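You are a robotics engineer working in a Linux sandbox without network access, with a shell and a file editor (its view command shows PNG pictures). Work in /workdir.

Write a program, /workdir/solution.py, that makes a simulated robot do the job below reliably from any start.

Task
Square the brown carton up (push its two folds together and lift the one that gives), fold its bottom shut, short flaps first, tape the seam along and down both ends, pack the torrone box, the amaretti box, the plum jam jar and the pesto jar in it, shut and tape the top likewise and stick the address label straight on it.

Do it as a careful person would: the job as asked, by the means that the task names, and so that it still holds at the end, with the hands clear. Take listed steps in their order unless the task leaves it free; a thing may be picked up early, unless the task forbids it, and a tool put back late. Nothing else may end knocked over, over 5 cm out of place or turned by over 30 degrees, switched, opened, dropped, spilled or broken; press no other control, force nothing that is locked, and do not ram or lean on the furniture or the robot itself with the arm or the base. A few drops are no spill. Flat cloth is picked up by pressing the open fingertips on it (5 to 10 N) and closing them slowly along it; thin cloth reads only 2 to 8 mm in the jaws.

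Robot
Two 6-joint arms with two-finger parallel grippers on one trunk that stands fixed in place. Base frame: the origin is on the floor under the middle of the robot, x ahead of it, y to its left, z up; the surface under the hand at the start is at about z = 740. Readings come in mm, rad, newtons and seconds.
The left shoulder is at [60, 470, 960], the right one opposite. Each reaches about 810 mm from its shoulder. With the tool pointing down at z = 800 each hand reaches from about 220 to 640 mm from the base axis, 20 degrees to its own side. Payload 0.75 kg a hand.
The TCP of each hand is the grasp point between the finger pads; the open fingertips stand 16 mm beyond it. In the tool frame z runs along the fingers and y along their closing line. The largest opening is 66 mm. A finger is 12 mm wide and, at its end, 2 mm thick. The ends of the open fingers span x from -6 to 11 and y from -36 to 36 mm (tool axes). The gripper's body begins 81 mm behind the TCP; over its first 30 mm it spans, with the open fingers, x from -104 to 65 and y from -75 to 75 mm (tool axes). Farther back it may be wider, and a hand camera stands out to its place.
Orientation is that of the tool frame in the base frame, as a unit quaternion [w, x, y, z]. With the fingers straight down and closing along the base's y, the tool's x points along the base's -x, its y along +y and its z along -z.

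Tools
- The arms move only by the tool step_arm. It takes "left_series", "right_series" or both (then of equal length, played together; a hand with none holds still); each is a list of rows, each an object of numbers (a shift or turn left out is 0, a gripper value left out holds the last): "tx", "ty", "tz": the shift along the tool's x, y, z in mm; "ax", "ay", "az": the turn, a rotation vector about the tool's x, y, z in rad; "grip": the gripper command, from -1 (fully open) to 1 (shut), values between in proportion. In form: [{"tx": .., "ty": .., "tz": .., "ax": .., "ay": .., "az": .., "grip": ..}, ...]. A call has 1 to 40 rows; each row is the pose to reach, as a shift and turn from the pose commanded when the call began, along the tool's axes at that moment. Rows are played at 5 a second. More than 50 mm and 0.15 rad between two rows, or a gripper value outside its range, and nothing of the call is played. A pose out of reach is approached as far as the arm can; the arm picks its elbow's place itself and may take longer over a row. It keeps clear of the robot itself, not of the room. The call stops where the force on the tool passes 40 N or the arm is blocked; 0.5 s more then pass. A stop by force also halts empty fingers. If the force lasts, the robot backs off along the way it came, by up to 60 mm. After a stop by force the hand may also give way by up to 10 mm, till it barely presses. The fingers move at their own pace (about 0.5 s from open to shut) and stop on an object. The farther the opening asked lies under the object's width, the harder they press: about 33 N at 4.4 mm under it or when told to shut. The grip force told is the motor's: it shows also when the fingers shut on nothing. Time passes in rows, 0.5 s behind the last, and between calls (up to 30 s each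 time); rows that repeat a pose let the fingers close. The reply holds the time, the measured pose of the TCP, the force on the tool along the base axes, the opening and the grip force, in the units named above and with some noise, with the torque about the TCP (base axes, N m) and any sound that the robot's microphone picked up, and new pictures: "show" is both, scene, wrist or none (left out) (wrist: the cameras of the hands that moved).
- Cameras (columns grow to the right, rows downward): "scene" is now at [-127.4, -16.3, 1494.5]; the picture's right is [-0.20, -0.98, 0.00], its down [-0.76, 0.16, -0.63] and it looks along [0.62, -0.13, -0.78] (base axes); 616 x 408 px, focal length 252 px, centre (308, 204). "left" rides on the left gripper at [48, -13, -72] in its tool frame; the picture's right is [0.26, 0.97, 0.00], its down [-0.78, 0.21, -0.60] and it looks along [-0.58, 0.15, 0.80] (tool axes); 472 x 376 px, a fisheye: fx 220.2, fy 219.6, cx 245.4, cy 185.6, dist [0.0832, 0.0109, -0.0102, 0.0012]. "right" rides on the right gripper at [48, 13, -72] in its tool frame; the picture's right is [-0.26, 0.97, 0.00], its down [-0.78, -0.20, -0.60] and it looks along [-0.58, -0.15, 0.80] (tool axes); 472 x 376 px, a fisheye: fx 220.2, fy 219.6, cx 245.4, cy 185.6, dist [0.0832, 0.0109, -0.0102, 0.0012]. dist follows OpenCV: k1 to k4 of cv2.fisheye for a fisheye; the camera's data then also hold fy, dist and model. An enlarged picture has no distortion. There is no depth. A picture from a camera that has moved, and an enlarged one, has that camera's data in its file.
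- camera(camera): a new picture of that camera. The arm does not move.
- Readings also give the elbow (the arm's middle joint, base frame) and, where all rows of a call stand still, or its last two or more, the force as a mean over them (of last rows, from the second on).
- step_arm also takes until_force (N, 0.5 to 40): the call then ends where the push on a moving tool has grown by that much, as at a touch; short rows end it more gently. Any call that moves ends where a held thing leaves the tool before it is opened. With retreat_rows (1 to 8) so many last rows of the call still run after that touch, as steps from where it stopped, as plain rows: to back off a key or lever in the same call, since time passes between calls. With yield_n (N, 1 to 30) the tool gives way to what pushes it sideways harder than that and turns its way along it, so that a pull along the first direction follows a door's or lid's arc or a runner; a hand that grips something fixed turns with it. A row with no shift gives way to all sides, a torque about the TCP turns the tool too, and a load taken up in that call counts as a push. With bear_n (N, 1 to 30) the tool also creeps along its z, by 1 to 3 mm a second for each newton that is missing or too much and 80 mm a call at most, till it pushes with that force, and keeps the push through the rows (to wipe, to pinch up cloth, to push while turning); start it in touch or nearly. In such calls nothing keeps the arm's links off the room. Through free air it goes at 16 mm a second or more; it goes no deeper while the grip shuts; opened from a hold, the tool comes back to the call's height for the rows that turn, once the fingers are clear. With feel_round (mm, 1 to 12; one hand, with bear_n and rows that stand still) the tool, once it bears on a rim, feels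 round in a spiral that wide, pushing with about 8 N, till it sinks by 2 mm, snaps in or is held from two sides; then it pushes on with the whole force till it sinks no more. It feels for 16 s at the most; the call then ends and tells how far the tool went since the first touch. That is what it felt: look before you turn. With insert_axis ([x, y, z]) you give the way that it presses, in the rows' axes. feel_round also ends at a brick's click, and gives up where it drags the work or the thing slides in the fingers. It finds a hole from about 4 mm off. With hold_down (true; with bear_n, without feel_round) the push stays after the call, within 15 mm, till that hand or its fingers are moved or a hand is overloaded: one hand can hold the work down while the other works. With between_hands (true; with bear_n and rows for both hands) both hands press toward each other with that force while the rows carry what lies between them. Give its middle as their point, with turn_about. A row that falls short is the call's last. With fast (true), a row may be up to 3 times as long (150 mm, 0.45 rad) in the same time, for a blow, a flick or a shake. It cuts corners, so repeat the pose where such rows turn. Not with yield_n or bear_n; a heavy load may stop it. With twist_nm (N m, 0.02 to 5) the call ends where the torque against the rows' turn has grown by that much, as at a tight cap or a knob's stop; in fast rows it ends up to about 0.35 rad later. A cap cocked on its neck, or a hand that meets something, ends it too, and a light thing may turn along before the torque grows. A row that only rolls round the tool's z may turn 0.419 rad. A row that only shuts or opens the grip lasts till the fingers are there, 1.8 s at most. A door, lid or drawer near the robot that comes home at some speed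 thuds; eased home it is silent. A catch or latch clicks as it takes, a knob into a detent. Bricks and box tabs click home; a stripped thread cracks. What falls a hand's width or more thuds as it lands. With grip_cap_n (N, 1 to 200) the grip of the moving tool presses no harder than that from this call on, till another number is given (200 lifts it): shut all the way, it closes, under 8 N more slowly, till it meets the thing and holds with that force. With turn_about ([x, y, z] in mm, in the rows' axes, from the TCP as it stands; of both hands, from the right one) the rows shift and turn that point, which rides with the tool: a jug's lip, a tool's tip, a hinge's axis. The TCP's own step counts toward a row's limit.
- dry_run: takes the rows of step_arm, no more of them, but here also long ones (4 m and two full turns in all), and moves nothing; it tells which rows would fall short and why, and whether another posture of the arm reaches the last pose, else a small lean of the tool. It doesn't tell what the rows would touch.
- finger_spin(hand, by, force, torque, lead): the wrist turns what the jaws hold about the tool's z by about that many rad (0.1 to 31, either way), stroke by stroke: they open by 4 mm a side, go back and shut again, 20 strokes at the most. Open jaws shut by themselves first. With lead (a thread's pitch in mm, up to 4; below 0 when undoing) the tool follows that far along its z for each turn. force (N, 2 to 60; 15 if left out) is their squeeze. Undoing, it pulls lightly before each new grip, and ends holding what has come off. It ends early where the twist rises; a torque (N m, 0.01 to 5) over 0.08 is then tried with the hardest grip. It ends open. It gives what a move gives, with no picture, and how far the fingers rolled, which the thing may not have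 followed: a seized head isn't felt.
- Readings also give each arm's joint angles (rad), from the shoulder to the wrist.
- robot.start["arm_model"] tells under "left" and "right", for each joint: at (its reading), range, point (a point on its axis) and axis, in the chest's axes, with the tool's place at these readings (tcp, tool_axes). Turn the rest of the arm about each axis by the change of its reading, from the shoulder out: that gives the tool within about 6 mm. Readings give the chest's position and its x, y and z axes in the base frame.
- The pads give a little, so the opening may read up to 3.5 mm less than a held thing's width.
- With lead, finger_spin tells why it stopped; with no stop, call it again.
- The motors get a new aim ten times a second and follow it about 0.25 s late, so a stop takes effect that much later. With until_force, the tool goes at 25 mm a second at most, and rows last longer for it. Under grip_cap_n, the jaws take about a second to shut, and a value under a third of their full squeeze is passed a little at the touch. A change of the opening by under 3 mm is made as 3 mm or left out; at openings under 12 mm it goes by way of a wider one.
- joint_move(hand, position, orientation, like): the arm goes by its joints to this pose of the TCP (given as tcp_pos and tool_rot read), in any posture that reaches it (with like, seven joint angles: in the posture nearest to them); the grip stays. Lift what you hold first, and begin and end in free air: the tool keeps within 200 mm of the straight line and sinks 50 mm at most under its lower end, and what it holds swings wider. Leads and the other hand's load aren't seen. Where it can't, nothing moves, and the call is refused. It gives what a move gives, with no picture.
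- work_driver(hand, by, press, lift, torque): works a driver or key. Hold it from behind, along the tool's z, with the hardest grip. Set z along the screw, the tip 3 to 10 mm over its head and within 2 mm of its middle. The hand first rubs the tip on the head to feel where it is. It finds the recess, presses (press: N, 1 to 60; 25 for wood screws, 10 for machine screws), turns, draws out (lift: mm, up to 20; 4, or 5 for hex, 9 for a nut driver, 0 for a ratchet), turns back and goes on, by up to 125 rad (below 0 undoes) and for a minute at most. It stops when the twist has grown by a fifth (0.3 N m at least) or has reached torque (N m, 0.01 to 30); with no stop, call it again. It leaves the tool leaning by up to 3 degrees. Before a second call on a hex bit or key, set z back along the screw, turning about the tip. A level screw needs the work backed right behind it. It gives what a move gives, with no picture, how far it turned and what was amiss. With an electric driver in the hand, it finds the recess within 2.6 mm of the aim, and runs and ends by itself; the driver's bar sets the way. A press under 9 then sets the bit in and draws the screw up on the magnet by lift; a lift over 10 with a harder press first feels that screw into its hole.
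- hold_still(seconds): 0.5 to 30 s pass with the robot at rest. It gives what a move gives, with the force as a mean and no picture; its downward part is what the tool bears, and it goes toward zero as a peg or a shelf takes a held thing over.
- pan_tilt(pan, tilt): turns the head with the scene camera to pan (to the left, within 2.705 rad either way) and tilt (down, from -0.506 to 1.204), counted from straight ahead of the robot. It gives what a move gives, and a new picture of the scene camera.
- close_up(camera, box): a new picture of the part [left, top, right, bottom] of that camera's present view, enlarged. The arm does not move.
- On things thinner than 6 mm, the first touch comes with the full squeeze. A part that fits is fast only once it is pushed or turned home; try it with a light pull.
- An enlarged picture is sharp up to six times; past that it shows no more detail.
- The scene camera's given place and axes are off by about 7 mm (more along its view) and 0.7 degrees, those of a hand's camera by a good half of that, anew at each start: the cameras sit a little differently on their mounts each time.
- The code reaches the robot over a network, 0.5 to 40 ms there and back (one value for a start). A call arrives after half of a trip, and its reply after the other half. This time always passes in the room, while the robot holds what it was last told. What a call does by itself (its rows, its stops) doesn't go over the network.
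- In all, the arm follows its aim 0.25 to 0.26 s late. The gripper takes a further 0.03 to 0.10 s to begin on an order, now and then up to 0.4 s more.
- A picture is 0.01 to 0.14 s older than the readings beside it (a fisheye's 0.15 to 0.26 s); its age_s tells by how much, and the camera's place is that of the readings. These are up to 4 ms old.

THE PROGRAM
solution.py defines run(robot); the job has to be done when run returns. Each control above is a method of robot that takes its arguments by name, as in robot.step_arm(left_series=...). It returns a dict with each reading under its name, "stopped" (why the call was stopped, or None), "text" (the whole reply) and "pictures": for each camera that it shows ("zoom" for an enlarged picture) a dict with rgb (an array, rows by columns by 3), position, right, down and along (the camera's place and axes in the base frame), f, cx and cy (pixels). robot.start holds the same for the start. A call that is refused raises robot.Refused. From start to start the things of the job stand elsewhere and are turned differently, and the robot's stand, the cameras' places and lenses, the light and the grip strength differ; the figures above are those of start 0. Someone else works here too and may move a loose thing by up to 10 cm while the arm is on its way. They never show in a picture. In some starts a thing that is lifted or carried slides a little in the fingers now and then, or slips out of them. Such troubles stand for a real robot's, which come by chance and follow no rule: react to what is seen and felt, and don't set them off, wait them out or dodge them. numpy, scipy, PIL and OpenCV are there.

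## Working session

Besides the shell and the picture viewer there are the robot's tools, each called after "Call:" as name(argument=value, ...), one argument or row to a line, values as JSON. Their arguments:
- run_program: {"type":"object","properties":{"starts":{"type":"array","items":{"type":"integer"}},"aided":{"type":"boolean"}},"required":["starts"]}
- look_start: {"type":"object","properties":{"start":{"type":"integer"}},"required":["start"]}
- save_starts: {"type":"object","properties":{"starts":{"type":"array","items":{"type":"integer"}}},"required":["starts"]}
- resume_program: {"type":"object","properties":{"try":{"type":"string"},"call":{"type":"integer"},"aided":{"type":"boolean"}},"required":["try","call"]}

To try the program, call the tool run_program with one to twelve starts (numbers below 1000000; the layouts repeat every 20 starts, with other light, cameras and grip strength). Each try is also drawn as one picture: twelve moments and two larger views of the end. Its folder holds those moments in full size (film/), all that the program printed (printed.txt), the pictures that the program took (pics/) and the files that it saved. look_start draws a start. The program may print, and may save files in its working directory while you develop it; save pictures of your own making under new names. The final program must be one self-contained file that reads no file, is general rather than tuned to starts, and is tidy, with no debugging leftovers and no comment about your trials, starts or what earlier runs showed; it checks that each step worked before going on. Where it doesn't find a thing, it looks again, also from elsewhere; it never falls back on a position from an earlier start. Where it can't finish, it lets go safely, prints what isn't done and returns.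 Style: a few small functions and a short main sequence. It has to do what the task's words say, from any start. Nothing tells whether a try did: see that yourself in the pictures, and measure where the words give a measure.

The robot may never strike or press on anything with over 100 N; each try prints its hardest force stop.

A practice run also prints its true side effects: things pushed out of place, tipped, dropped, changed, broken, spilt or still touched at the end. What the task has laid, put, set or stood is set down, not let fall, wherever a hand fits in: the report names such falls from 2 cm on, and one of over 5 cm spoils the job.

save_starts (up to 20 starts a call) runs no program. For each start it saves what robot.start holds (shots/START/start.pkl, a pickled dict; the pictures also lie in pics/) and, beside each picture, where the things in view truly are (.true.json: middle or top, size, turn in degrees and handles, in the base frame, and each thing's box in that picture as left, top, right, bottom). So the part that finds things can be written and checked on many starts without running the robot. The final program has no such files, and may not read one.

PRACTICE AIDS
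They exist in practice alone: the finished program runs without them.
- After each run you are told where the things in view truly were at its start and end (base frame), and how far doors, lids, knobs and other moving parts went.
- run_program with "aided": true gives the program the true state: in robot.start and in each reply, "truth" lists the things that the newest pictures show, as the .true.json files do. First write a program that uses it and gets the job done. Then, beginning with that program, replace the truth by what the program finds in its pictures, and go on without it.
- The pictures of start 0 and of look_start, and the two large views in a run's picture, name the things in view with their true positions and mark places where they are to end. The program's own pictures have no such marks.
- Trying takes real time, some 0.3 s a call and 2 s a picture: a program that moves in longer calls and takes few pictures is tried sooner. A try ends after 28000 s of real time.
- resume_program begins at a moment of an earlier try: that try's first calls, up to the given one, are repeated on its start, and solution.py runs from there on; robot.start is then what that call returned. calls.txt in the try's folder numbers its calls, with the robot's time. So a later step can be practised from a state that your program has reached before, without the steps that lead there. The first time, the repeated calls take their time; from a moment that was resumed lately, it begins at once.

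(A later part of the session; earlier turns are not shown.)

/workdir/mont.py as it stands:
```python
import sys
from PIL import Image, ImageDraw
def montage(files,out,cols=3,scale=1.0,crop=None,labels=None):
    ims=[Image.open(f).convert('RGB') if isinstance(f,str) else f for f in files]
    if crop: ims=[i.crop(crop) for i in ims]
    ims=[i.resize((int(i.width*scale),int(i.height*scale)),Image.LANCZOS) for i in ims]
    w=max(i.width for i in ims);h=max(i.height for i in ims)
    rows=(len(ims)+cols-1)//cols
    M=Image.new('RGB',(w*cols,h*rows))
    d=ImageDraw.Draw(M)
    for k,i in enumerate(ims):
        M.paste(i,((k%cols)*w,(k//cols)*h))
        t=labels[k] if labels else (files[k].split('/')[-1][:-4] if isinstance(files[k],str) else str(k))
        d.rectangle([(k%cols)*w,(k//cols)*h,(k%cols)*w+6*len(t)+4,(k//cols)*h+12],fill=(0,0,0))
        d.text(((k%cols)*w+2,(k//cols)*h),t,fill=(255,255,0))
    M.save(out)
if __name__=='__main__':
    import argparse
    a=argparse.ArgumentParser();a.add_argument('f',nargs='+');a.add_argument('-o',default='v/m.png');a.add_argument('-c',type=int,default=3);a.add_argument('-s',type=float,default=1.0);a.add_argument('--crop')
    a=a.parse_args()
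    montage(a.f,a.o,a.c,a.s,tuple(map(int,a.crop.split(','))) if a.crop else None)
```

```bash
cd /workdir; cat src/p8*.py
```

```text
# ------------------------------------------------------------------------------------------------ goods and tools

HOVER = at(z=75)


def surface_points(parts, step=22):
    return np.concatenate([apply(pose, grid(*(span(-size, size, step) for size in half))) for pose, half, _ in parts])


def work_points(rig):
    """Points that the carton and the hands will pass before the goods are packed."""
    flats = [blend(rig.carton.pose, rig.opening_place, share) for share in span(0, 1, 0.34)]
    room = [block(flat, (-140, 140), (-278, 118), (10, 10)) for flat in flats]
    room.append(block(rig.packing_place, (-155, 155), (-200, 190), (20, 20)))
    hands = []
    for side in (-1, 1):
        hands += [on_flat(flat, side) for flat in flats]
        hands += [at_fold(rig.opening_place, side, 135 if side > 0 else -300, 5)]
        hands += [clasp(axis, side, gap) for gap in (107, 150)
                  for axis in (rig.opening_place @ at(z=110), turning_goal(rig) @ ry(180))]
    return np.concatenate([surface_points(room), *(apply(hand, hand_points(60)) for hand in hands)])


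def lifted_way(rig, thing, goal):
    """The poses of the thing on its way to the goal, as low as the other things allow; None where they bar it."""
    own = apply(inv(thing.pose), surface_points(thing.solid(thing.x), 28))
    for height in (2, 12) if thing is rig.gun else (14, 50, 78, 95):
        way = [at(z=height) @ blend(thing.pose, goal, share) for share in span(0, 1, 0.05)]
        room = [gaps(apply(pose, own), rig.solids(thing)).min() for pose in way]
        if min(room) > 8:
            return way
    return way if min(room) > min(room[0], 8) - 3 else None


def roomiest(rig, arm, paths, *spared):
    """The first path along which the arm has enough room, or else the one with the most; and that room."""
    best = -np.inf, None
    for path in paths:
        best = max(best, (rig.room({arm: path}, *spared), path), key=lambda option: option[0])
        if best[0] > 14:
            break
    return best


def check_unmoved(rig, arm, thing, before):
    check(thing.fallen or rig.look_near(thing, thing.x, arm) and near_enough(thing.pose, before, 15, 10),
          f'the {thing.name} was moved')


def take(rig, arm, thing, path):
    """Takes hold of the thing at the second pose of the path, looking again on the way down from the first."""
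    before = thing.pose
    rig.grip([arm], thing.opening)
    rig.travel({arm: path})
    for height in (35, 0):
        check_unmoved(rig, arm, thing, before)
        grasp = thing.pose @ inv(before) @ path[1]
        rig.reach({arm: [at(z=height) @ grasp]}, speed=70)
    rig.grip([arm], 0, thing.squeeze)
    check(abs(arm.width + 1 - thing.thickness) < 4.5, f'the {thing.name} is not in the fingers')
    arm.held, arm.way, arm.load = thing, [grasp], apply(inv(arm.pose), surface_points(thing.solid(thing.x), 40))
    return grasp


def release(rig, arm, width):
    arm.held, arm.load, arm.mass = None, np.zeros((0, 3)), 0.0
    rig.grip([arm], width)


def let_go(rig, arm, thing, away):
    check(arm.holds, f'the {thing.name} slipped out')
    release(rig, arm, min(66, thing.thickness + 10))
    rig.play({arm: [away]}, speed=110)


def carry(rig, arm, thing, path):
    """Takes the thing up and sets it down again at the last pose but one."""
    grasp = take(rig, arm, thing, path)
    arm.mass = 0 if thing is rig.gun else thing.mass
    arm.way += [at(z=path[2][2, 3] - path[1][2, 3]) @ grasp, *path[3:-2]]
    rig.play({arm: arm.way[1:2]}, speed=90)
    rig.reach({arm: path[3:-2]}, speed=130)
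    rig.reach({arm: [at(z=min(8, path[-3][2, 3] - path[-2][2, 3])) @ path[-2]]}, speed=90)
    rig.play({arm: [path[-2]]}, speed=25, touch=True)
    let_go(rig, arm, thing, path[-1])


def feel_for(rig, arm, thing, path):
    """After a slip just above the first pose of the path, feels whether the thing stands there all the same."""
    rig.grip([arm], thing.opening)
    rig.reach({arm: [at(z=3) @ path[0]]}, speed=50)
    rig.grip([arm], 0, thing.squeeze)
    let_go(rig, arm, thing, path[1])


def put_back(rig, arm):
    """Takes what the hand holds back along its way, and sets it down where it was taken up.

    A jar that has slid down to its neck hangs lower.
    """
    nearest = np.argmin([distance(arm.pose, pose) for pose in arm.way])
    way = [at(z=20 if arm.width < arm.held.thickness - 4 else 0) @ pose for pose in arm.way]
    rig.play({arm: [*way[nearest:0:-1], at(z=8) @ way[0]]}, speed=110)
    rig.play({arm: [at(z=-1.5) @ way[0]]}, speed=25, touch=True)
    release(rig, arm, arm.held.opening)


def confirm(rig, arm, thing):
    """Looks whether the thing is where the hand left it: from that hand, or else from the head."""
    if thing.fallen or not rig.look_near(thing, thing.x, arm):
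        rig.rest(arm)
        check(rig.look_near(thing, thing.x), f'the {thing.name} is not where it was left')


def move_to(rig, arm, thing, goals):
    """Moves the thing into the first of these states that the hand can take it to."""
    for x in goals:
        start, goal = thing.pose, thing.pose_of(x)
        way = lifted_way(rig, thing, goal)
        poses = way and [HOVER @ start, start, way[0], way[-1], at(z=-1.5) @ goal, HOVER @ goal]
        paths = ([pose @ grasp for pose in poses] for grasp in thing.grasps(False) if way)
        room, path = roomiest(rig, arm, paths, thing)
        if room > -5:
            carry(rig, arm, thing, path)
            thing.x = x
            return confirm(rig, arm, thing)
    raise Trouble(f'the {thing.name} cannot be moved out of the way')


def grasping_room(rig, arm, thing, pose):
    return roomiest(rig, arm, ([HOVER @ pose @ grasp, pose @ grasp] for grasp in thing.grasps(False)), thing)[0]


def stands_clear(rig, thing, x, busy, margin):
    """Whether the thing would be on the table in this state, clear of the busy points and of the other things."""
    parts, (near, right, left) = thing.solid(x), rig.edges
    points = corners(parts)
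    return (points[:, 0].min() > near - 20 + margin and right + margin < points[:, 1].min()
            and points[:, 1].max() < left - 1.5 * margin and gaps(busy, parts).min() > margin
            and gaps(surface_points(parts), rig.solids(thing)).min() > 2 * margin)


def draw_out(rig, arm, thing):
    """Where the fingers cannot get round a thing, slides it clear with the fingertips on its top."""
    def clear(goal):
        x = np.r_[goal[:2, 3], thing.x[2:]]
        passing = (surface_points(thing.solid(on_way)) for on_way in np.linspace(thing.x, x, 5)[1:])
        return (stands_clear(rig, thing, x, corners(TRUNK), 3) and grasping_room(rig, arm, thing, goal) > 14
                and all(gaps(points, rig.solids(thing)).min() > -2 for points in passing))

    def path(turn):
        tips = at(z=thing.size[2]) @ rz(turn) @ DOWN
        start, end = thing.pose @ tips, goal @ tips
        return [HOVER @ start, at(z=15) @ start, at(z=-6) @ start, at(z=-6) @ end, HOVER @ end]

    if grasping_room(rig, arm, thing, thing.pose) > 4:
        return
    goals = (thing.pose @ rz(turn) @ at(y=shift) @ rz(-turn)
             for shift, turn in grid((35, 50, 70, 100, 140), (0, 180, 45, 135, -45, -135, 90, -90)))
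    goal = next(filter(clear, goals), None)
    check(goal is not None, f'the fingers cannot get round the {thing.name}')
    room, way = roomiest(rig, arm, map(path, (90, -90, 0, 180)), thing)
    check(room > -8, f'the hand cannot get at the {thing.name}')
    rig.grip([arm], 0.3 * thing.size[0])
    rig.travel({arm: way})
    check_unmoved(rig, arm, thing, thing.pose)
    rig.reach({arm: way[1:2]})
    rig.play({arm: way[2:4]}, speed=30, touch=True)
    rig.play({arm: way[4:]})
    thing.put(goal)
    confirm(rig, arm, thing)


def set_aside(rig, thing, busy):
    """Stands one of the goods where it is clear of the work and easy to take up, unless it stands so already."""
    arm = rig.left
    flaps = [block(rig.packing_place, (-158, 158), (-120, 120), (105, 150)),
             block(rig.packing_place, (-82, 82), (-193, 193), (105, 145))]

    def waits_well(x, margin=14):
        hands = (thing.pose_of(x) @ grasp for grasp in thing.grasps(True))
        return stands_clear(rig, thing, x, busy, margin) and any(
            rig.room({arm: [at(z=172) @ hand, hand]}, thing, also=flaps) > margin for hand in hands)

    def remoteness(x):
        """Far back and to the left; but a jar, which can roll, well inside the table's edge."""
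        return x[1] + 0.3 * x[0] + 2 * isinstance(thing, Jar) * min(110, rig.edges[2] - x[1])

    rig.find(thing)
    places = grid(span(250, 580, 15), span(190, 460, 15), *(([0], [0]) if isinstance(thing, Jar) else ([0, 90],)))
    if thing.fallen:
        stand_up(rig, arm, thing, list(islice(filter(waits_well, sorted(
            places, key=lambda x: norm(x[:2] - thing.x[:2]))), 4)))
    if not waits_well(thing.x, 6):
        draw_out(rig, arm, thing)
        move_to(rig, arm, thing, filter(waits_well, sorted(places, key=remoteness, reverse=True)))


def find_afresh(rig, arm, thing):
    """Finds a thing without taking for granted which way up it is."""
    thing.dropped = True
    rig.rest(arm)
    rig.find(thing)


def stand_up(rig, arm, jar, places):
    """Stands a fallen jar up again; where the hand has no room for that, lays it down another way first."""
    goals = [np.r_[x[:2], yaw, tilt] for tilt in (0, 90) for x in places for yaw in (90, 0, -90, 180)]
    for _ in range(3):
        if jar.fallen:
            move_to(rig, arm, jar, goals)
            find_afresh(rig, arm, jar)
    check(not jar.fallen, f'the {jar.name} lies on its side')


def drag_gun(rig, goals):
    """Drags the gun into one of these states; where it has no room to turn on the way, in stages."""
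    gun = rig.gun
    if not gun.on_edge:
        draw_out(rig, rig.right, gun)
    for _ in range(4):
        move_to(rig, rig.right, gun, (x + (0, 0, share * wrapped(gun.x[2] - x[2]), 0)
                                      for share in (0, 0.5, 1) for x in goals))
        if any(near_enough(gun.pose, gun.pose_of(x), 25, 15) for x in goals):
            return
    raise Trouble('the tape gun cannot be dragged clear')


def turning_over(gun, x):
    """Ways of the hand that hang the gun from the end of its handle, turn it round and lay it down on its plate."""
    def arc(resting, turn, top, lean):
        nose = spot(*apply(gun.frame(np.r_[x[:3], resting]), (10, HANDLE[1, 3], 0))[:2], x[2])
        return [nose @ ry(share * top) @ at(-265, 0, 18) @ ry(-share * (top + lean)) @ rz(turn) @ DOWN
                for share in np.linspace(0, 1, 10)]

    for turn, spin in product((0, 180), (180, -180)):
        up, down = arc(1, turn, 88, 0), arc(0, turn + 180, 72, 24)[::-1]
        start, end = at(z=25) @ up[-1], at(z=40) @ down[0]
        over = at(*(end - start)[:3, 3]) @ start
        yield [HOVER @ up[0], *up, start, *(over @ rz(-spin * share) for share in (0, 0.4, 0.8)), end, *down]


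def toppling(_, x):
    """Ways of a shut hand that pushes the side of the roll up and over, so that the gun tips onto its plate."""
    for turn in (0, 180):
        yield [spot(*x[:3]) @ at(0, y, z) @ rz(turn) @ DOWN
               for y, z in ((60, 150), (60, 66), (28, 68), (0, 90), (-42, 110), (-42, 150))]


def set_gun_right(rig, places):
    """Drags a fallen gun to where there is room to bring it back onto its plate, at one of these places."""
    arm, gun = rig.right, rig.gun
    ways, aside, turn = (toppling, 80, gun.resting(gun.x).pitch) if gun.on_edge else (turning_over, 0, 0)
    starts = (np.r_[apply(spot(*x[:3]), (0, aside, 0))[:2], x[2] + turn, gun.x[3]] for x in places)
    drag_gun(rig, [x for x in starts if stands_clear(rig, gun, x, corners(TRUNK), 10)
                   and roomiest(rig, arm, ways(gun, x), gun)[0] > 8])
    room, way = roomiest(rig, arm, ways(gun, gun.x), gun)
    check(room > -5, 'the tape gun cannot be set right')
    if gun.on_edge:
        rig.grip([arm], 0)
        rig.travel({arm: way})
        rig.play({arm: way[1:]}, speed=50)
    else:
        take(rig, arm, gun, way)
        for squeeze, part in ((9, way[2:11]), (gun.squeeze, way[11:17]), (9, [*way[17:], at(z=-2) @ way[-1]])):
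            rig.grip([arm], 0, squeeze)
            rig.play({arm: part}, speed=60, touch=True)
        release(rig, arm, gun.opening)
        rig.play({arm: [HOVER @ arm.aim]}, speed=110)
    find_afresh(rig, arm, gun)
    check(not gun.fallen, 'the tape gun lies the wrong way up')


def park_gun(rig):
    """Lays the gun where it is clear of the work and easy to take up, unless it lies so already."""
    arm, gun = rig.right, rig.gun

    def waits_well(x, margin=14):
        return stands_clear(rig, gun, x, rig.busy, margin) and rig.room(
            {arm: gun_pickup(rig, x + (margin, 0, -margin / 3, 0))}, gun) > margin

    def places():
        return list(filter(waits_well, sorted(grid(span(430, 550, 30), span(-860, -520, 20), (0, 15), [0]),
                                              key=lambda x: norm(x - gun.x))))

    rig.find(gun)
    if gun.fallen:
        set_gun_right(rig, places())
    if not waits_well(gun.x, 6):
        drag_gun(rig, places())


def make_room(rig):
    """Sets the gun aside, and then the goods: the boxes first, unless something is in the way of the fingers."""
    waiting = sorted(rig.goods, key=lambda thing: (isinstance(thing, Jar), thing.x[0]))
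    rig.busy = work_points(rig)
    insist(rig, park_gun)
    while waiting:
        thing = max(waiting, key=lambda thing: min(5, grasping_room(rig, rig.left, thing, thing.pose)))
        insist(rig, set_aside, thing, rig.busy)
        waiting.remove(thing)


def pack(rig, thing, place):
    """Sets the thing down at a place in the carton; the fingers close along the seam."""
    arm, carton = rig.left, rig.carton

    def path(grasp, turn):
        hand = at(z=grasp[2, 3]) @ rz(turn) @ DOWN
        start, entry, goal = thing.pose @ grasp, carton.pose @ at(y=90, z=172) @ hand, carton.pose @ place @ hand
        above = carton.pose @ at(place[0, 3], max(place[1, 3], -15), 125) @ hand
        low = blend(goal, above, 0.25)
        return [HOVER @ start, start, at(z=172) @ start, entry, above, low, at(z=-1.5) @ goal, above]

    def best_way():
        ways = (path(*choice) for choice in product(thing.grasps(True), (0, 180)))
        ways = (way for way in ways if all(rig.room({arm: part}, thing) > -8 for part in (way[1:3], way[4:7])))
        return roomiest(rig, arm, ways, thing, carton)

    rig.rest(arm)
    rig.find(carton)
    rig.find(thing)
    if thing.fallen or best_way()[0] < -8:
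        set_aside(rig, thing, corners(carton.solid(carton.x)))
    room, way = best_way()
    check(room > -8, f'the hand cannot take the {thing.name} into the carton')
    try:
        carry(rig, arm, thing, way)
    except Trouble:
        if arm.holds or distance(arm.pose, way[-2]) > 45:
            raise
        feel_for(rig, arm, thing, way[-2:])
    thing.x = None
    rig.play({arm: [way[3], at(y=140) @ way[3]]})


def push_to_end(rig, arm, box):
    """With the shut fingers of the hand on that side, pushes a packed box from its flap's edge to the end wall."""
    start, end = 28 - box.thickness / 2, LENGTH / 2 - box.thickness - 6
    rig.rest()
    rig.find(rig.carton)
    way = [rig.carton.pose @ at(y=y * arm.side, z=z) @ DOWN
           for y, z in ((150, 190), (start, 175), (start, 28), (end, 28), (end - 10, 28))]
    rig.grip([arm], 0)
    rig.travel({arm: way})
    rig.reach({arm: way[1:3]}, speed=120)
    rig.play({arm: way[3:]}, speed=40, touch=True)
    rig.play({arm: way[1::-1]})
```

```bash
cd /workdir; ls runs/107_start204 | head -30; ls runs/107_start204/film | head -20; cat runs/107_start204/printed.txt | tail -30
```

```text
calls.txt
ck_0.pkl
ck_1.pkl
ck_10.pkl
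ck_11.pkl
ck_12.pkl
ck_13.pkl
ck_14.pkl
ck_15.pkl
ck_16d0.pkl
ck_16d1.pkl
ck_2.pkl
ck_3.pkl
ck_4.pkl
ck_5.pkl
ck_6.pkl
ck_7.pkl
ck_8.pkl
ck_8d0.pkl
ck_8d1.pkl
ck_9.pkl
film
film.png
log.pkl
pics
printed.txt
say.txt
shots
sol_used.py
solution.py
00_0s.png
01_35s.png
02_98s.png
03_123s.png
04_236s.png
05_378s.png
06_527s.png
07_623s.png
08_825s.png
09_1017s.png
10_1190s.png
11_1191s.png
```

```bash
cd /workdir; cat src/p2*.py src/p5*.py
```

```text
# ---------------------------------------------------------------------------------------------------------- arms

JOINTS = [0, 1, 3, 4, 5, 6]
TIP = at(3, 0, 16)
DOWN = ry(180)
SIDEWAYS = rz(90) @ DOWN
SAG = vec(0, -1.88, -2, -13, -10, 0) / 1000
FRICTION = vec(4.3, 4.2, 2, 3, 3, 7.3) / 1000
LOAD_FRICTION = vec(0, 0.85, 1.3, 0, 0, 0) / 1000
TABLE_TOP = block(at(), (150, 900), (-1100, 700), (600, TABLE))
TRUNK = [block(at(), (-300, 172), (-800, 800), (600, 838)), *(disc(at(60, y), 105, (838, 950)) for y in (-470, 470))]
Plan = namedtuple('Plan', 'tcps aim command heading')


@cache
def hand_points(width):
    """Points on the outside of the hand at this opening, from the fingertips."""
    fingers = [(x, side * (width / 2 + y), -back) for back in span(0, 86, 9) for side in (-1, 1)
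               for x in (-5 - min(0.35 * back, 25), 5 + min(0.004 * back ** 2, 20))
               for y in (0.096 * back, 2 + min(0.42 * back, 25))]
    rail = grid((-21, 15), span(-76, 76, 19), (-116, -88))
    cameras = np.r_[grid((37, 57), (-23, 23), (-106, -86)), grid((-115, -89, -63), (-22, 0, 22), (-159, -135, -111))]
    return np.r_[fingers, rail, cameras, grid((-33, 27), (-28, 28), span(-236, -116, 24))]


def rows_from(origin, poses):
    moves = (difference(at(), inv(origin) @ pose) for pose in poses)
    return [dict(zip(('tx', 'ty', 'tz', 'ax', 'ay', 'az'), np.r_[shift, np.radians(turn)].tolist()))
            for shift, turn in moves]


class Arm:
    """Kinematics of one arm, with its calibration and with the give of its soft joints."""

    def __init__(self, name, start):
        model, chest = start['arm_model'][name], vec(*start['chest position'])
        self.name, self.side = name, 1 if name == 'left' else -1
        self.zero, self.range = vec(*model['at'])[JOINTS], vec(*model['range'])[JOINTS]
        self.points, self.axes = vec(*model['point'])[JOINTS] + chest, unit(vec(*model['axis'])[JOINTS])
        self.tip = axes(*model['tool_axes'], chest + model['tcp']) @ TIP
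        self.errors = np.zeros(17)
        self.held, self.way, self.load, self.mass = None, [], np.zeros((0, 3)), 0.0
        self.read(start)
        self.command = self.q + self.lead(self.q, 0)
        self.note_free()

    def read(self, reply):
        self.q = vec(*reply[self.name + '_joint angles'])[JOINTS]
        self.width, self.squeeze = reply[self.name + '_gripper_width'], reply[self.name + '_finger_force']

    @property
    def holds(self):
        """Whether the fingers are still on what they took, if only on a narrower part of it."""
        return self.held is not None and self.width > self.held.thickness - (15 if self.squeeze > 5 else 6)

    def chain(self, q):
        """Pose of the hand by the plain model, and a point and the direction of each joint's axis."""
        pose, points, directions = np.eye(4), [], []
        for point, axis, angle in zip(self.points, self.axes, q - self.zero):
            points.append(pose[:3, :3] @ point + pose[:3, 3])
            directions.append(pose[:3, :3] @ axis)
            joint = np.eye(4)
            joint[:3, :3] = cv2.Rodrigues(axis * angle)[0]
            joint[:3, 3] = point - joint[:3, :3] @ point
            pose = pose @ joint
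        return pose @ self.tip, vec(*points), vec(*directions)

    def mount(self, errors):
        return at(*self.points[0] + errors[6:9]) @ turned(*errors[9:11]) @ at(*-self.points[0])

    def true_pose(self, q, errors):
        """errors: six joint offsets, shift and tilt of the arm's mount, shift and turn of its camera."""
        return self.mount(errors) @ self.chain(q + np.radians(errors[:6]))[0]

    def camera_fix(self, q, errors):
        """What takes the told place of the hand's camera to its true place."""
        lens = at(45, 0, -88)
        return self.true_pose(q, errors) @ lens @ at(*errors[11:14]) @ turned(*errors[14:]) @ inv(
            self.chain(q)[0] @ lens)

    @property
    def pose(self):
        return self.true_pose(self.q, self.errors)

    def joints_for(self, pose, q):
        """Joint angles near q that give this pose, whatever their limits; None where it is out of reach."""
        goal, offsets = inv(self.mount(self.errors)) @ pose, np.radians(self.errors[:6])
        q = q + offsets
        for _ in range(40):
            now, points, directions = self.chain(q)
            shift, turn = difference(now, goal)
            miss = np.r_[shift, 200 * np.radians(turn)]
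            if norm(miss) < 0.05:
                break
            slopes = np.c_[np.cross(directions, now[:3, 3] - points), 200 * directions]
            step = np.linalg.solve(slopes @ slopes.T + 25 * np.eye(6), slopes @ miss)
            q = q + step * min(1, 0.4 / np.abs(step).max())
        return q - offsets if norm(miss) < 1.5 else None

    def slack(self, q):
        return np.minimum(q - self.range[:, 0], self.range[:, 1] - q).min(-1)

    def follow(self, poses, q):
        """Joint angles along the poses from q on; None where the arm cannot follow."""
        track = []
        for pose in poses:
            q = self.joints_for(pose, q)
            if q is None or self.slack(q) < 0.02:
                return None
            track.append(q)
        return vec(*track)

    def postures(self, pose):
        """The joint angles that give this pose: with the wrist bent one way or the other."""
        x, y, z = apply(pose, (0, 0, -216)) - self.points[1]
        for roll, bend in product((0, 1.5, -1.5), (1.2, -1.2)) if norm((x, y, z)) < 610 else ():
            q = self.joints_for(pose, vec(np.arctan2(y, x) * self.axes[0, 2], 0.2, 1.7, roll, bend, 0))
            if q is not None and self.slack(q * (1, 1, 1, 0, 0, 0)) > 0.02:
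                flipped = q * (1, 1, 1, 1, -1, 1) + (0, 0, 0, np.pi, 0, np.pi)
                return [q for q in wrapped(vec(q, flipped), 2 * np.pi) if self.slack(q) > 0.02]
        return []

    def track(self, path):
        """Joint angles along the path, in the posture that follows it most easily; None where none does."""
        def effort(track):
            strain = 30 * max(0, 0.25 - self.slack(track).min()) + 20 * max(0, 0.3 - np.abs(track[:, 4]).min())
            return strain + np.abs(track[0] - self.q).sum() / 2

        poses = subdivide([[path[0], *path]], 40, 12)[0]
        tracks = [self.follow(poses, q) for q in self.postures(path[0])]
        return min((track for track in tracks if track is not None), key=effort, default=None)

    def lead(self, q, heading):
        """How far the command must lead the joints against gravity, and against friction when heading either way."""
        pose, points, directions = self.chain(q)
        torque = np.zeros(6)
        for centre, count, mass in ((points[2], 2, 1.2), (points[4], 4, 1.0), (apply(pose, (-18, 0, -126)), 6, 0.8),
                                    (apply(pose, self.load.sum(0) / max(len(self.load), 1)), 6, self.mass)):
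            torque[:count] -= mass * 9.81e-3 * np.cross(directions[:count], centre - points[:count])[:, 2]
        return SAG * torque + heading * (FRICTION + LOAD_FRICTION * np.abs(torque))

    def plan(self, poses):
        """The commands for the TCP that lead the hand through the poses, from its present command on."""
        q = self.q if self.aim is None else self.joints_for(self.aim, self.q)
        track = None if q is None else self.follow(poses, q)
        check(track is not None, f'the {self.name} arm cannot follow its path')
        heading, commands = self.heading, [self.command]
        for before, after in pairwise([q, *track]):
            heading = np.clip(heading + (after - before) / 0.002, -1, 1)
            commands.append(after + self.lead(after, heading))
        return Plan([self.tcp(command) for command in commands], poses[-1], commands[-1], heading)

    def beyond(self, pose):
        """The pose, shifted by as much as the hand lags sideways behind its aim, as far as the arm reaches."""
        lag = np.zeros(2) if self.aim is None else np.clip((self.aim - self.pose)[:2, 3], -30, 30)
        aims = (at(*share * lag) @ pose for share in (1, 0.5))
        return next((aim for aim in aims if self.follow([aim], self.q) is not None), pose)

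    def tcp(self, q):
        return self.chain(q)[0] @ inv(TIP)

    def note_free(self):
        """The hand touches nothing, so its command lies within the joints' friction of where it is."""
        low, high = self.lead(self.q, -1), self.lead(self.q, 1)
        lead = np.clip(self.command - self.q, low, high)
        self.command, self.heading, self.aim = self.q + lead, (2 * lead - low - high) / (high - low), None

    def body(self, q):
        """Points on the arm, and the thickness round each."""
        joints = self.chain(q)[1]
        links = np.r_[np.linspace(joints[1], joints[2], 8)[4:], np.linspace(joints[2], joints[4], 8)]
        hand = apply(self.true_pose(q, self.errors), np.r_[hand_points(round(self.width)), self.load])
        return np.r_[links, hand], np.r_[np.full(len(links), 34), np.zeros(len(hand))]

    def parts(self):
        """The arm as it stands, in boxes."""
        _, joints, (_, across, *_) = self.chain(self.q)
        pose, w = self.pose, self.width / 2
        links = [block(axes(across, np.cross(unit(b - a), across), unit(b - a), a), (-32, 32), (-32, 32),
                       (-25, norm(b - a) + 25)) for a, b in (joints[[1, 2]], joints[[2, 4]])]
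        fingers = [block(pose, x, side * vec(w, w + y), z) for side in (-1, 1) for x, y, z in (
            ((-13, 8), 12, (-22, 0)), ((-22, 15), 22, (-48, -22)), ((-30, 25), 28, (-88, -48)))]
        return [*links, *fingers, block(pose, (-21, 15), (-76, 76), (-116, -88)),
                block(pose, (-115, 27), (-24, 24), (-160, -111)), block(pose, (-35, 30), (-35, 35), (-240, -116))]


# ------------------------------------------------------------------------------------------------------ the robot

REST = vec(0, -0.1, 1.75, 0, 1.45, 0)
HEAD = -0.1, 0.9


class Rig:
    """The robot with what it knows: moves its arms and finds things."""

    def __init__(self, robot):
        self.robot = robot
        self.arms = self.left, self.right = Arm('left', robot.start), Arm('right', robot.start)
        self.head_errors, self.head_view, self.balance = np.zeros(6), None, {}
        self.edges = 0, -np.inf, np.inf
        self.carton, self.gun, self.label, self.leaflet = Carton(), Gun(), Label(), Leaflet()
        self.goods = [Box('torrone box', is_blue, (130, 45, 30)), Box('amaretti box', is_orange, (110, 55, 36)),
                      Jar('plum jam jar', tint=-1), Jar('pesto jar', tint=1)]

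    def call(self, control, **arguments):
        try:
            reply = getattr(self.robot, control)(**arguments)
        except self.robot.Refused as refusal:
            raise Trouble(f'the robot refused a move ({refusal})') from refusal
        for arm in self.arms:
            arm.read(reply)
        return reply

    def wait(self, seconds):
        self.call('hold_still', seconds=seconds)

    def grip(self, arms, width, force=200):
        rows = [{'grip': 1 - width / 33}]
        self.call('step_arm', grip_cap_n=force, **{arm.name + '_series': rows for arm in arms})

    def play(self, paths, speed=180, turn=35, touch=False):
        """Moves the hands together in straight lines through their poses; with touch they may end up pressing."""
        steps = subdivide([[arm.pose if arm.aim is None else arm.aim, *path] for arm, path in paths.items()],
                          speed / 5, turn / 5)
        plans = [arm.plan(poses) for arm, poses in zip(paths, steps)]
        tcps = [plan.tcps[:1] + rows for plan, rows in zip(plans, subdivide([plan.tcps for plan in plans], 48, 8))]
        for first in range(0, len(tcps[0]) - 1, 40):
            rows = [rows_from(poses[first], poses[first + 1:first + 41]) for poses in tcps]
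            stopped = self.call('step_arm', **{f'{arm.name}_series': own for arm, own in zip(paths, rows)})['stopped']
            if stopped:
                self.recover(stopped, paths)
                done = (first + int(re.search(r'\d+', stopped)[0])) * len(steps[0]) // len(tcps[0])
                return self.play({arm: poses[done:] for arm, poses in zip(paths, steps)}, speed, turn, touch)
        for arm, plan in zip(paths, plans):
            arm.aim, arm.command, arm.heading = plan[1:]
            if not touch:
                arm.note_free()

    def recover(self, stopped, moving):
        """A stop resets both commands. Work can go on only if it took a mere touch for a hold that was lost."""
        pressing = {arm: [arm.aim] for arm in self.arms if arm not in moving and arm.aim is not None}
        for arm in self.arms:
            arm.command = arm.q + arm.lead(arm.q, 0)
            arm.note_free()
        check('held thing' in stopped and not any(arm.held for arm in self.arms if arm.name + ' hand' in stopped),
              f'a move was stopped ({stopped})')
        if pressing:
            self.play(pressing, speed=40, touch=True)

    def reach(self, paths, **pace):
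        """As play, but goes on till the hands have really arrived."""
        for limit in (22, 13, 8):
            self.play(paths, **pace)
            misses = {arm: distance(arm.pose, path[-1]) for arm, path in paths.items()}
            check(max(misses.values()) < limit, 'a hand is held up')
            paths = {arm: path[-1:] for arm, path in paths.items() if misses[arm] > 1.2}
            if not paths:
                return

    def push(self, paths, **pace):
        """Follows the poses against a load, aiming beyond each by as much as the soft arms have given way."""
        for poses in zip(*paths.values()):
            self.play({arm: [arm.beyond(pose)] for arm, pose in zip(paths, poses)}, touch=True, **pace)

    def things(self):
        return [thing for thing in (self.carton, self.gun, self.label, self.leaflet, *self.goods)
                if thing.x is not None and thing not in (self.left.held, self.right.held)]

    def solids(self, *spared):
        return [part for thing in self.things() if thing not in spared for part in thing.solid(thing.x)]

    def obstacles(self, *spared):
        return [TABLE_TOP, *TRUNK, *self.solids(*spared)]

    def other(self, arm):
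        return self.right if arm is self.left else self.left

    def clearance(self, arm, track, parts):
        bodies = [arm.body(q) for q in track]
        points, thickness = (np.concatenate(values) for values in zip(*bodies))
        return (gaps(points, parts) - thickness).min()

    def room(self, paths, *spared, also=()):
        """How near the arms come to things or to their joints' limits along these paths; -inf beyond their reach."""
        least, parts = np.inf, [*TRUNK, *self.solids(*spared), *also]
        for arm, path in paths.items():
            track = arm.track(path)
            if track is None:
                return -np.inf
            least = min(least, self.clearance(arm, track, parts), self.clearance(arm, track, [TABLE_TOP]) + 20,
                        150 * arm.slack(track).min() - 12)
        return least

    def both(self, path_of):
        return {arm: path_of(arm.side) for arm in self.arms}

    def route(self, arm, goal):
        """A way through free air for the joints: straight, else by postures drawn back from its two ends."""
        parts, start = self.obstacles() + self.other(arm).parts(), arm.q
        needed = min(25, self.clearance(arm, [start, goal], parts) - 3)

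        def free(a, b):
            track = np.linspace(a, b, 2 + int(norm(b - a) / 0.08))
            return arm.slack(track[1:]).min() > 0 and self.clearance(arm, track, parts) >= needed

        def exits(q):
            shifts = grid((0, -0.35, 0.35), (-0.15, -0.3, -0.55), (0, -0.45), [0], [0], [0])
            return [q] + [via for via in (*q + shifts, np.r_[REST[:3], q[3:]]) if free(q, via)]

        def length(way):
            return sum(norm((b - a) * (1, 1, 1, 0.4, 0.4, 0.2)) for a, b in pairwise([start, *way, goal]))

        if free(start, goal):
            return [goal]
        for way in sorted(product(exits(start), exits(goal)), key=length):
            if free(*way):
                return [*way, goal]
        raise Trouble(f'the {arm.name} arm has no free way')

    def swing(self, arm, goal, limit=1.3):
        """Turns the joints evenly to the goal, in pieces so short that the robot takes no way of its own."""
        count = int(np.ceil(np.abs((goal - arm.q) * (1, 1, 1, 1, 1, 0.5)).max() / limit - 0.02))
        for q in np.linspace(arm.q, goal, count + 1)[1:]:
            command = q + arm.lead(q, np.sign(q - arm.q))
            tcp = arm.tcp(command)
            try:
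                stopped = self.call('joint_move', hand=arm.name, position=tcp[:3, 3].tolist(),
                                    orientation=np.roll(Rotation.from_matrix(tcp[:3, :3]).as_quat(), 1).tolist(),
                                    like=np.insert(command, 2, 0).tolist())['stopped']
            except Trouble as refusal:
                check(limit > 0.4, refusal)
                return self.swing(arm, goal, limit / 2)
            arm.command = command
            arm.note_free()
            check(not stopped, f'a move was stopped ({stopped})')

    def travel_to(self, arm, goal):
        for q in self.route(arm, goal):
            self.swing(arm, q)

    def travel(self, paths):
        """Takes each hand to its first pose, in a posture from which it can follow the others."""
        for arm, path in paths.items():
            track = arm.track(path)
            check(track is not None, f'the {arm.name} arm cannot reach its work')
            self.travel_to(arm, track[0])

    def rest(self, *arms):
        for arm in arms or self.arms:
            self.travel_to(arm, REST)

    def picture(self, camera, data, fix):
        """The first picture of each camera sets its white balance, by the table."""
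        if camera not in self.balance:
            colours = Picture(data, fix).from_above(span(280, 600, 8), span(-600, 350, 8))
            table = np.median(colours[(warmth(colours) < -0.12) & (colours[..., 2] > 70)], 0)
            self.balance[camera] = TABLE_COLOUR / table * table.mean() / TABLE_COLOUR.mean()
        return Picture(data, fix, self.balance[camera])

    def head_fix(self, errors):
        told = self.head_view.told
        return told @ at(*errors[:3]) @ turned(*errors[3:]) @ inv(told)

    def turn_head(self, pan, tilt):
        self.head_view = self.picture('scene', self.call('pan_tilt', pan=pan, tilt=tilt)['pictures']['scene'], at())

    def overview(self):
        return self.picture('scene', self.robot.camera(camera='scene')['pictures']['scene'],
                            self.head_fix(self.head_errors))

    def zoom(self, points, margin):
        """An enlarged picture from the head that takes in these points with a margin round them."""
        view = Picture(self.head_view.data, self.head_fix(self.head_errors))
        pixels, frame = view.pixels(points), vec(*view.data['rgb'].shape[1::-1])
        margin = margin * view.data['f'] / norm(points.mean(0) - view.eye)
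        half = frame * np.clip(((np.ptp(pixels, axis=0) / 2 + margin) / frame).max(), 1 / 12, 0.5)
        middle = np.clip((pixels.min(0) + pixels.max(0)) / 2, half, frame - half)
        box = np.r_[middle - half, middle + half].round().astype(int).tolist()
        return self.picture('scene', self.robot.close_up(camera='scene', box=box)['pictures']['zoom'],
                            self.head_fix(self.head_errors))

    def hand_view(self, arm):
        self.wait(0.5)
        data = self.robot.camera(camera=arm.name)['pictures'][arm.name]
        return self.picture(arm.name, data, arm.camera_fix(arm.q, arm.errors))

    def surroundings(self, thing):
        """What a thing's outline may be seen against, other than the table."""
        near, right, left = self.edges
        floor = [((-700, near + 12), (right, 1500)), ((near, 1500), (left - 12, 1500))]
        return ([block(at(), *ends, (TABLE - 1, TABLE)) for ends in floor]
                + [part for other in self.things() if other is not thing for part in other.visible(other.x)])

    def fitted(self, thing, x, picture):
        """The thing's state as fitted from x on, and the share of its outline that the picture confirms."""
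        hidden_by = [*TRUNK, *self.left.parts(), *self.right.parts(), *thing.screens(x)]
        if isinstance(thing, Box):
            hidden_by += in_front(self.surroundings(thing), picture.eye)
        shape, style = thing.sharpest(x)
        try:
            x, share = fit(shape, x, thing.spread, [picture], style, hidden_by)
            for _ in thing.loose:
                x = thing.with_flaps_read(x, picture, hidden_by)
                x, share = fit(shape, x, thing.spread, [picture], style, hidden_by)
        except Trouble:
            return x, 0
        return x, share

    def measure(self, thing, guesses, picture):
        """Takes over the best of the fits from these guesses, if the picture bears it out."""
        x, share = max((self.fitted(thing, guess, picture) for guess in guesses), key=lambda option: option[1])
        found = thing.shows_enough(x, picture, share)
        if found:
            thing.x, thing.loose, thing.dropped = x, (), False
        return found

    def search(self, thing, picture, x, region, turns):
        """The likeliest state of the thing in a region, leaving out where other things are."""
        places = grid(*(span(*ends, thing.style.step * 1.25) for ends in region))
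        free = gaps(np.c_[places, np.full(len(places), TABLE + 10)], self.solids(thing)) > 15
        near, right, left = self.edges
        places = places[free & (places[:, 0] > near - 15) & (places[:, 1] > right) & (places[:, 1] < left)]
        places = places[thing.likely(picture, places)] if len(places) else places
        if not len(places):
            return x
        return sweep(picture, thing, thing.trials(x, turns), places)

    def look_near(self, thing, x, arm=None):
        """Looks for the thing close to x, from the head or from a hand."""
        picture = self.hand_view(arm) if arm else self.zoom(corners(thing.visible(x)), 50)
        best = self.search(thing, picture, x, x[:2, None] + (-thing.stray, thing.stray), x[2] + span(-12, 12, 4))
        return self.measure(thing, [best, x] if norm(best[:2] - x[:2]) > 12 else [best], picture)

    def look_round(self, thing, arm=None):
        """Looks for the thing round where it last was, then wherever it may be."""
        picture = self.hand_view(arm) if arm else self.overview()
        x = thing.first_guess() if thing.x is None else thing.x
        near = [] if thing.x is None else [(x[:2, None] + (-140, 140), x[2] + vec(*thing.turns))]
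        return any(self.look_near(thing, self.search(thing, picture, x, region, turns), arm)
                   for region, turns in [*near, (thing.region, thing.turns)])

    def look_elsewhere(self, thing):
        """Looks round with the head turned toward the thing, and then from a hand, if that is idle."""
        x, y = np.mean(thing.region, 1) if thing.x is None else thing.x[:2]
        arm = self.left if y > -100 else self.right
        self.turn_head(np.arctan2(y, 550), 1.0)
        found = self.look_round(thing)
        self.turn_head(*HEAD)
        if not found and norm(arm.q - REST) < 0.2:
            for q in viewpoints(self, arm, vec(x, y, TABLE), 3):
                if not found:
                    self.travel_to(arm, q)
                    found = self.look_round(thing, arm)
            self.rest(arm)
        return found

    def find(self, thing):
        """Finds the thing, and returns how far it is from where it was."""
        before = thing.x
        if not (before is not None and not thing.dropped and self.look_near(thing, before) or self.look_round(thing)):
            thing.dropped = before is not None
            check(self.look_elsewhere(thing), f'the {thing.name} is not to be seen')
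        return np.inf if before is None else norm(thing.x[:2] - before[:2]) + abs(thing.x[2] - before[2])
```

```bash
cd /workdir; grep -v "^ *[0-9]* \(head\|hand\)" runs/107_start208/say.txt | tail -22 | cut -c1-200; python3 dev/calls.py 107_start208 684 698 l; echo; python3 dev/calls.py 107_start213 716 728 l; cat dev/calls.py | head -30
```

```text
== 3 call 281 t 286 real 667
  !! stopped 318 stopped in row 13 (right hand): the held thing left the tool; the comm
== 4 call 324 t 376 real 883
== 5 call 340 t 405 real 957
== 6 call 369 t 452 real 1071
== 7 call 391 t 494 real 1185
  drop at 9 of 28
   RETRY 432 'dropped') drop:12 take_gun:2073
== 8d0 call 439 t 561 real 1327
  drop at 17 of 34
   RETRY 462 'dropped') drop:12 take_gun:2073
== 8d1 call 469 t 606 real 1433
   tape 590 [9 9 64 61 51 49 48 49 53 49 45 43 39]
== 8 call 591 t 828 real 2034
== 9 call 625 t 884 real 2170
== 10 call 651 t 932 real 2278
== 11 call 671 t 968 real 2366
  low slip torrone box call 688
   RETRY 694 'a hand is held up') pack:1971 feel_for:1730 reach:1002
   RETRY 736 'the torrone box is not to be seen') pack:1961 find:1209
   RETRY 775 'the torrone box is not to be seen') pack:1961 find:1209
FAIL 12 Trouble('the torrone box is not to be seen') call 781 @low_slip:24 insist:2335 pack:1961 find:1209 check:26
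684 step_a l3[575 401 755] F[-1 -1 2] w66  
685 step_a l1[577 400 756] F[-6 -0 2] w66  
686 step_a l1[577 400 755] F[-6 0 2] w45  
687 step_a l10[577 400 926] F[1 0 -5] w44  
688 step_a l24[330 -27 794] F[-6 11 -0] w44  
689 step_a l1[331 -29 794] F[-3 8 0] w66  
690 hold_s l0[331 -29 794] F[-3 7 2] w66  
691 step_a l1[331 -29 794] F[-3 7 1] w66  
692 step_a l3[332 -38 774] F[-7 14 9] w66  
693 step_a l1[332 -38 774] F[1 -4 17] w66  
694 step_a l1[332 -38 773] F[-7 12 22] w66  
695 step_a l39[577 405 751] F[2 0 2] w66  
696 step_a l2[577 400 749] F[2 1 0] w66  
697 step_a l1[577 400 749] F[-0 -1 0] w66  
698 step_a l8[575 401 861] F[-0 -0 -3] w66  

716 step_a l1[581 443 792] F[-1 -0 -4] w66  
717 hold_s l0[583 443 793] F[-2 -0 -2] w66  
718 camera  
719 step_a l3[584 443 756] F[1 -0 2] w66  
720 step_a l1[584 443 754] F[10 -1 -2] w66  
721 step_a l1[583 444 755] F[1 -0 -4] w66  
722 step_a l1[585 444 758] F[4 0 0] w44  
723 step_a l10[584 447 927] F[-0 1 -6] w44  
724 step_a l26[338 -22 823] F[-1 4 0] w20 STOP 
725 step_a l1[338 -22 822] F[2 -5 1] w28  
726 step_a l9[338 -22 948] F[-6 11 -2] w28  
727 step_a  
728 step_a  
"""calls.py RUN FROM TO [arms] : believed fingertip places, forces and widths after each call"""
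import sys; sys.path.insert(0,'/workdir/dev')
from harness import *
from sol import *
run=glob.glob('/workdir/runs/'+sys.argv[1])[0]; a,b=int(sys.argv[2]),int(sys.argv[3]); which=sys.argv[4] if len(sys.argv)>4 else 'lr'
rig=load(sorted(glob.glob(run+'/shots/*.pkl'))[-1])['rig']
for n,name,kw,d in readlog(run):
    if a<=n<=b:
        out=f"{n} {name[:6]}"
        if 'left_joint angles' in d:
            for arm in rig.arms:
                if arm.name[0] in which and (arm.name+'_series' in kw or kw.get('hand')==arm.name or name=='hold_still' or 'a' in which):
                    arm.read(d); out+=f" {arm.name[0]}{len(kw.get(arm.name+'_series',[]))}{I(arm.pose[:3,3])} F{I(d[arm.name+'_wrist_force'])} w{arm.width:.0f}"
        print(out,'STOP' if d.get('stopped') else '',d.get('sound','') or '')
```

```bash
cd /workdir; python3 mont.py runs/107_start208/film/11*.png runs/107_start213/film/11*.png runs/107_start204/film/11*.png -c 3 -s 0.8 -o v/a.png; python3 -c "
from PIL import Image; print(Image.open('/workdir/v/a.png').size)"
```

```text
(1536, 320)
```

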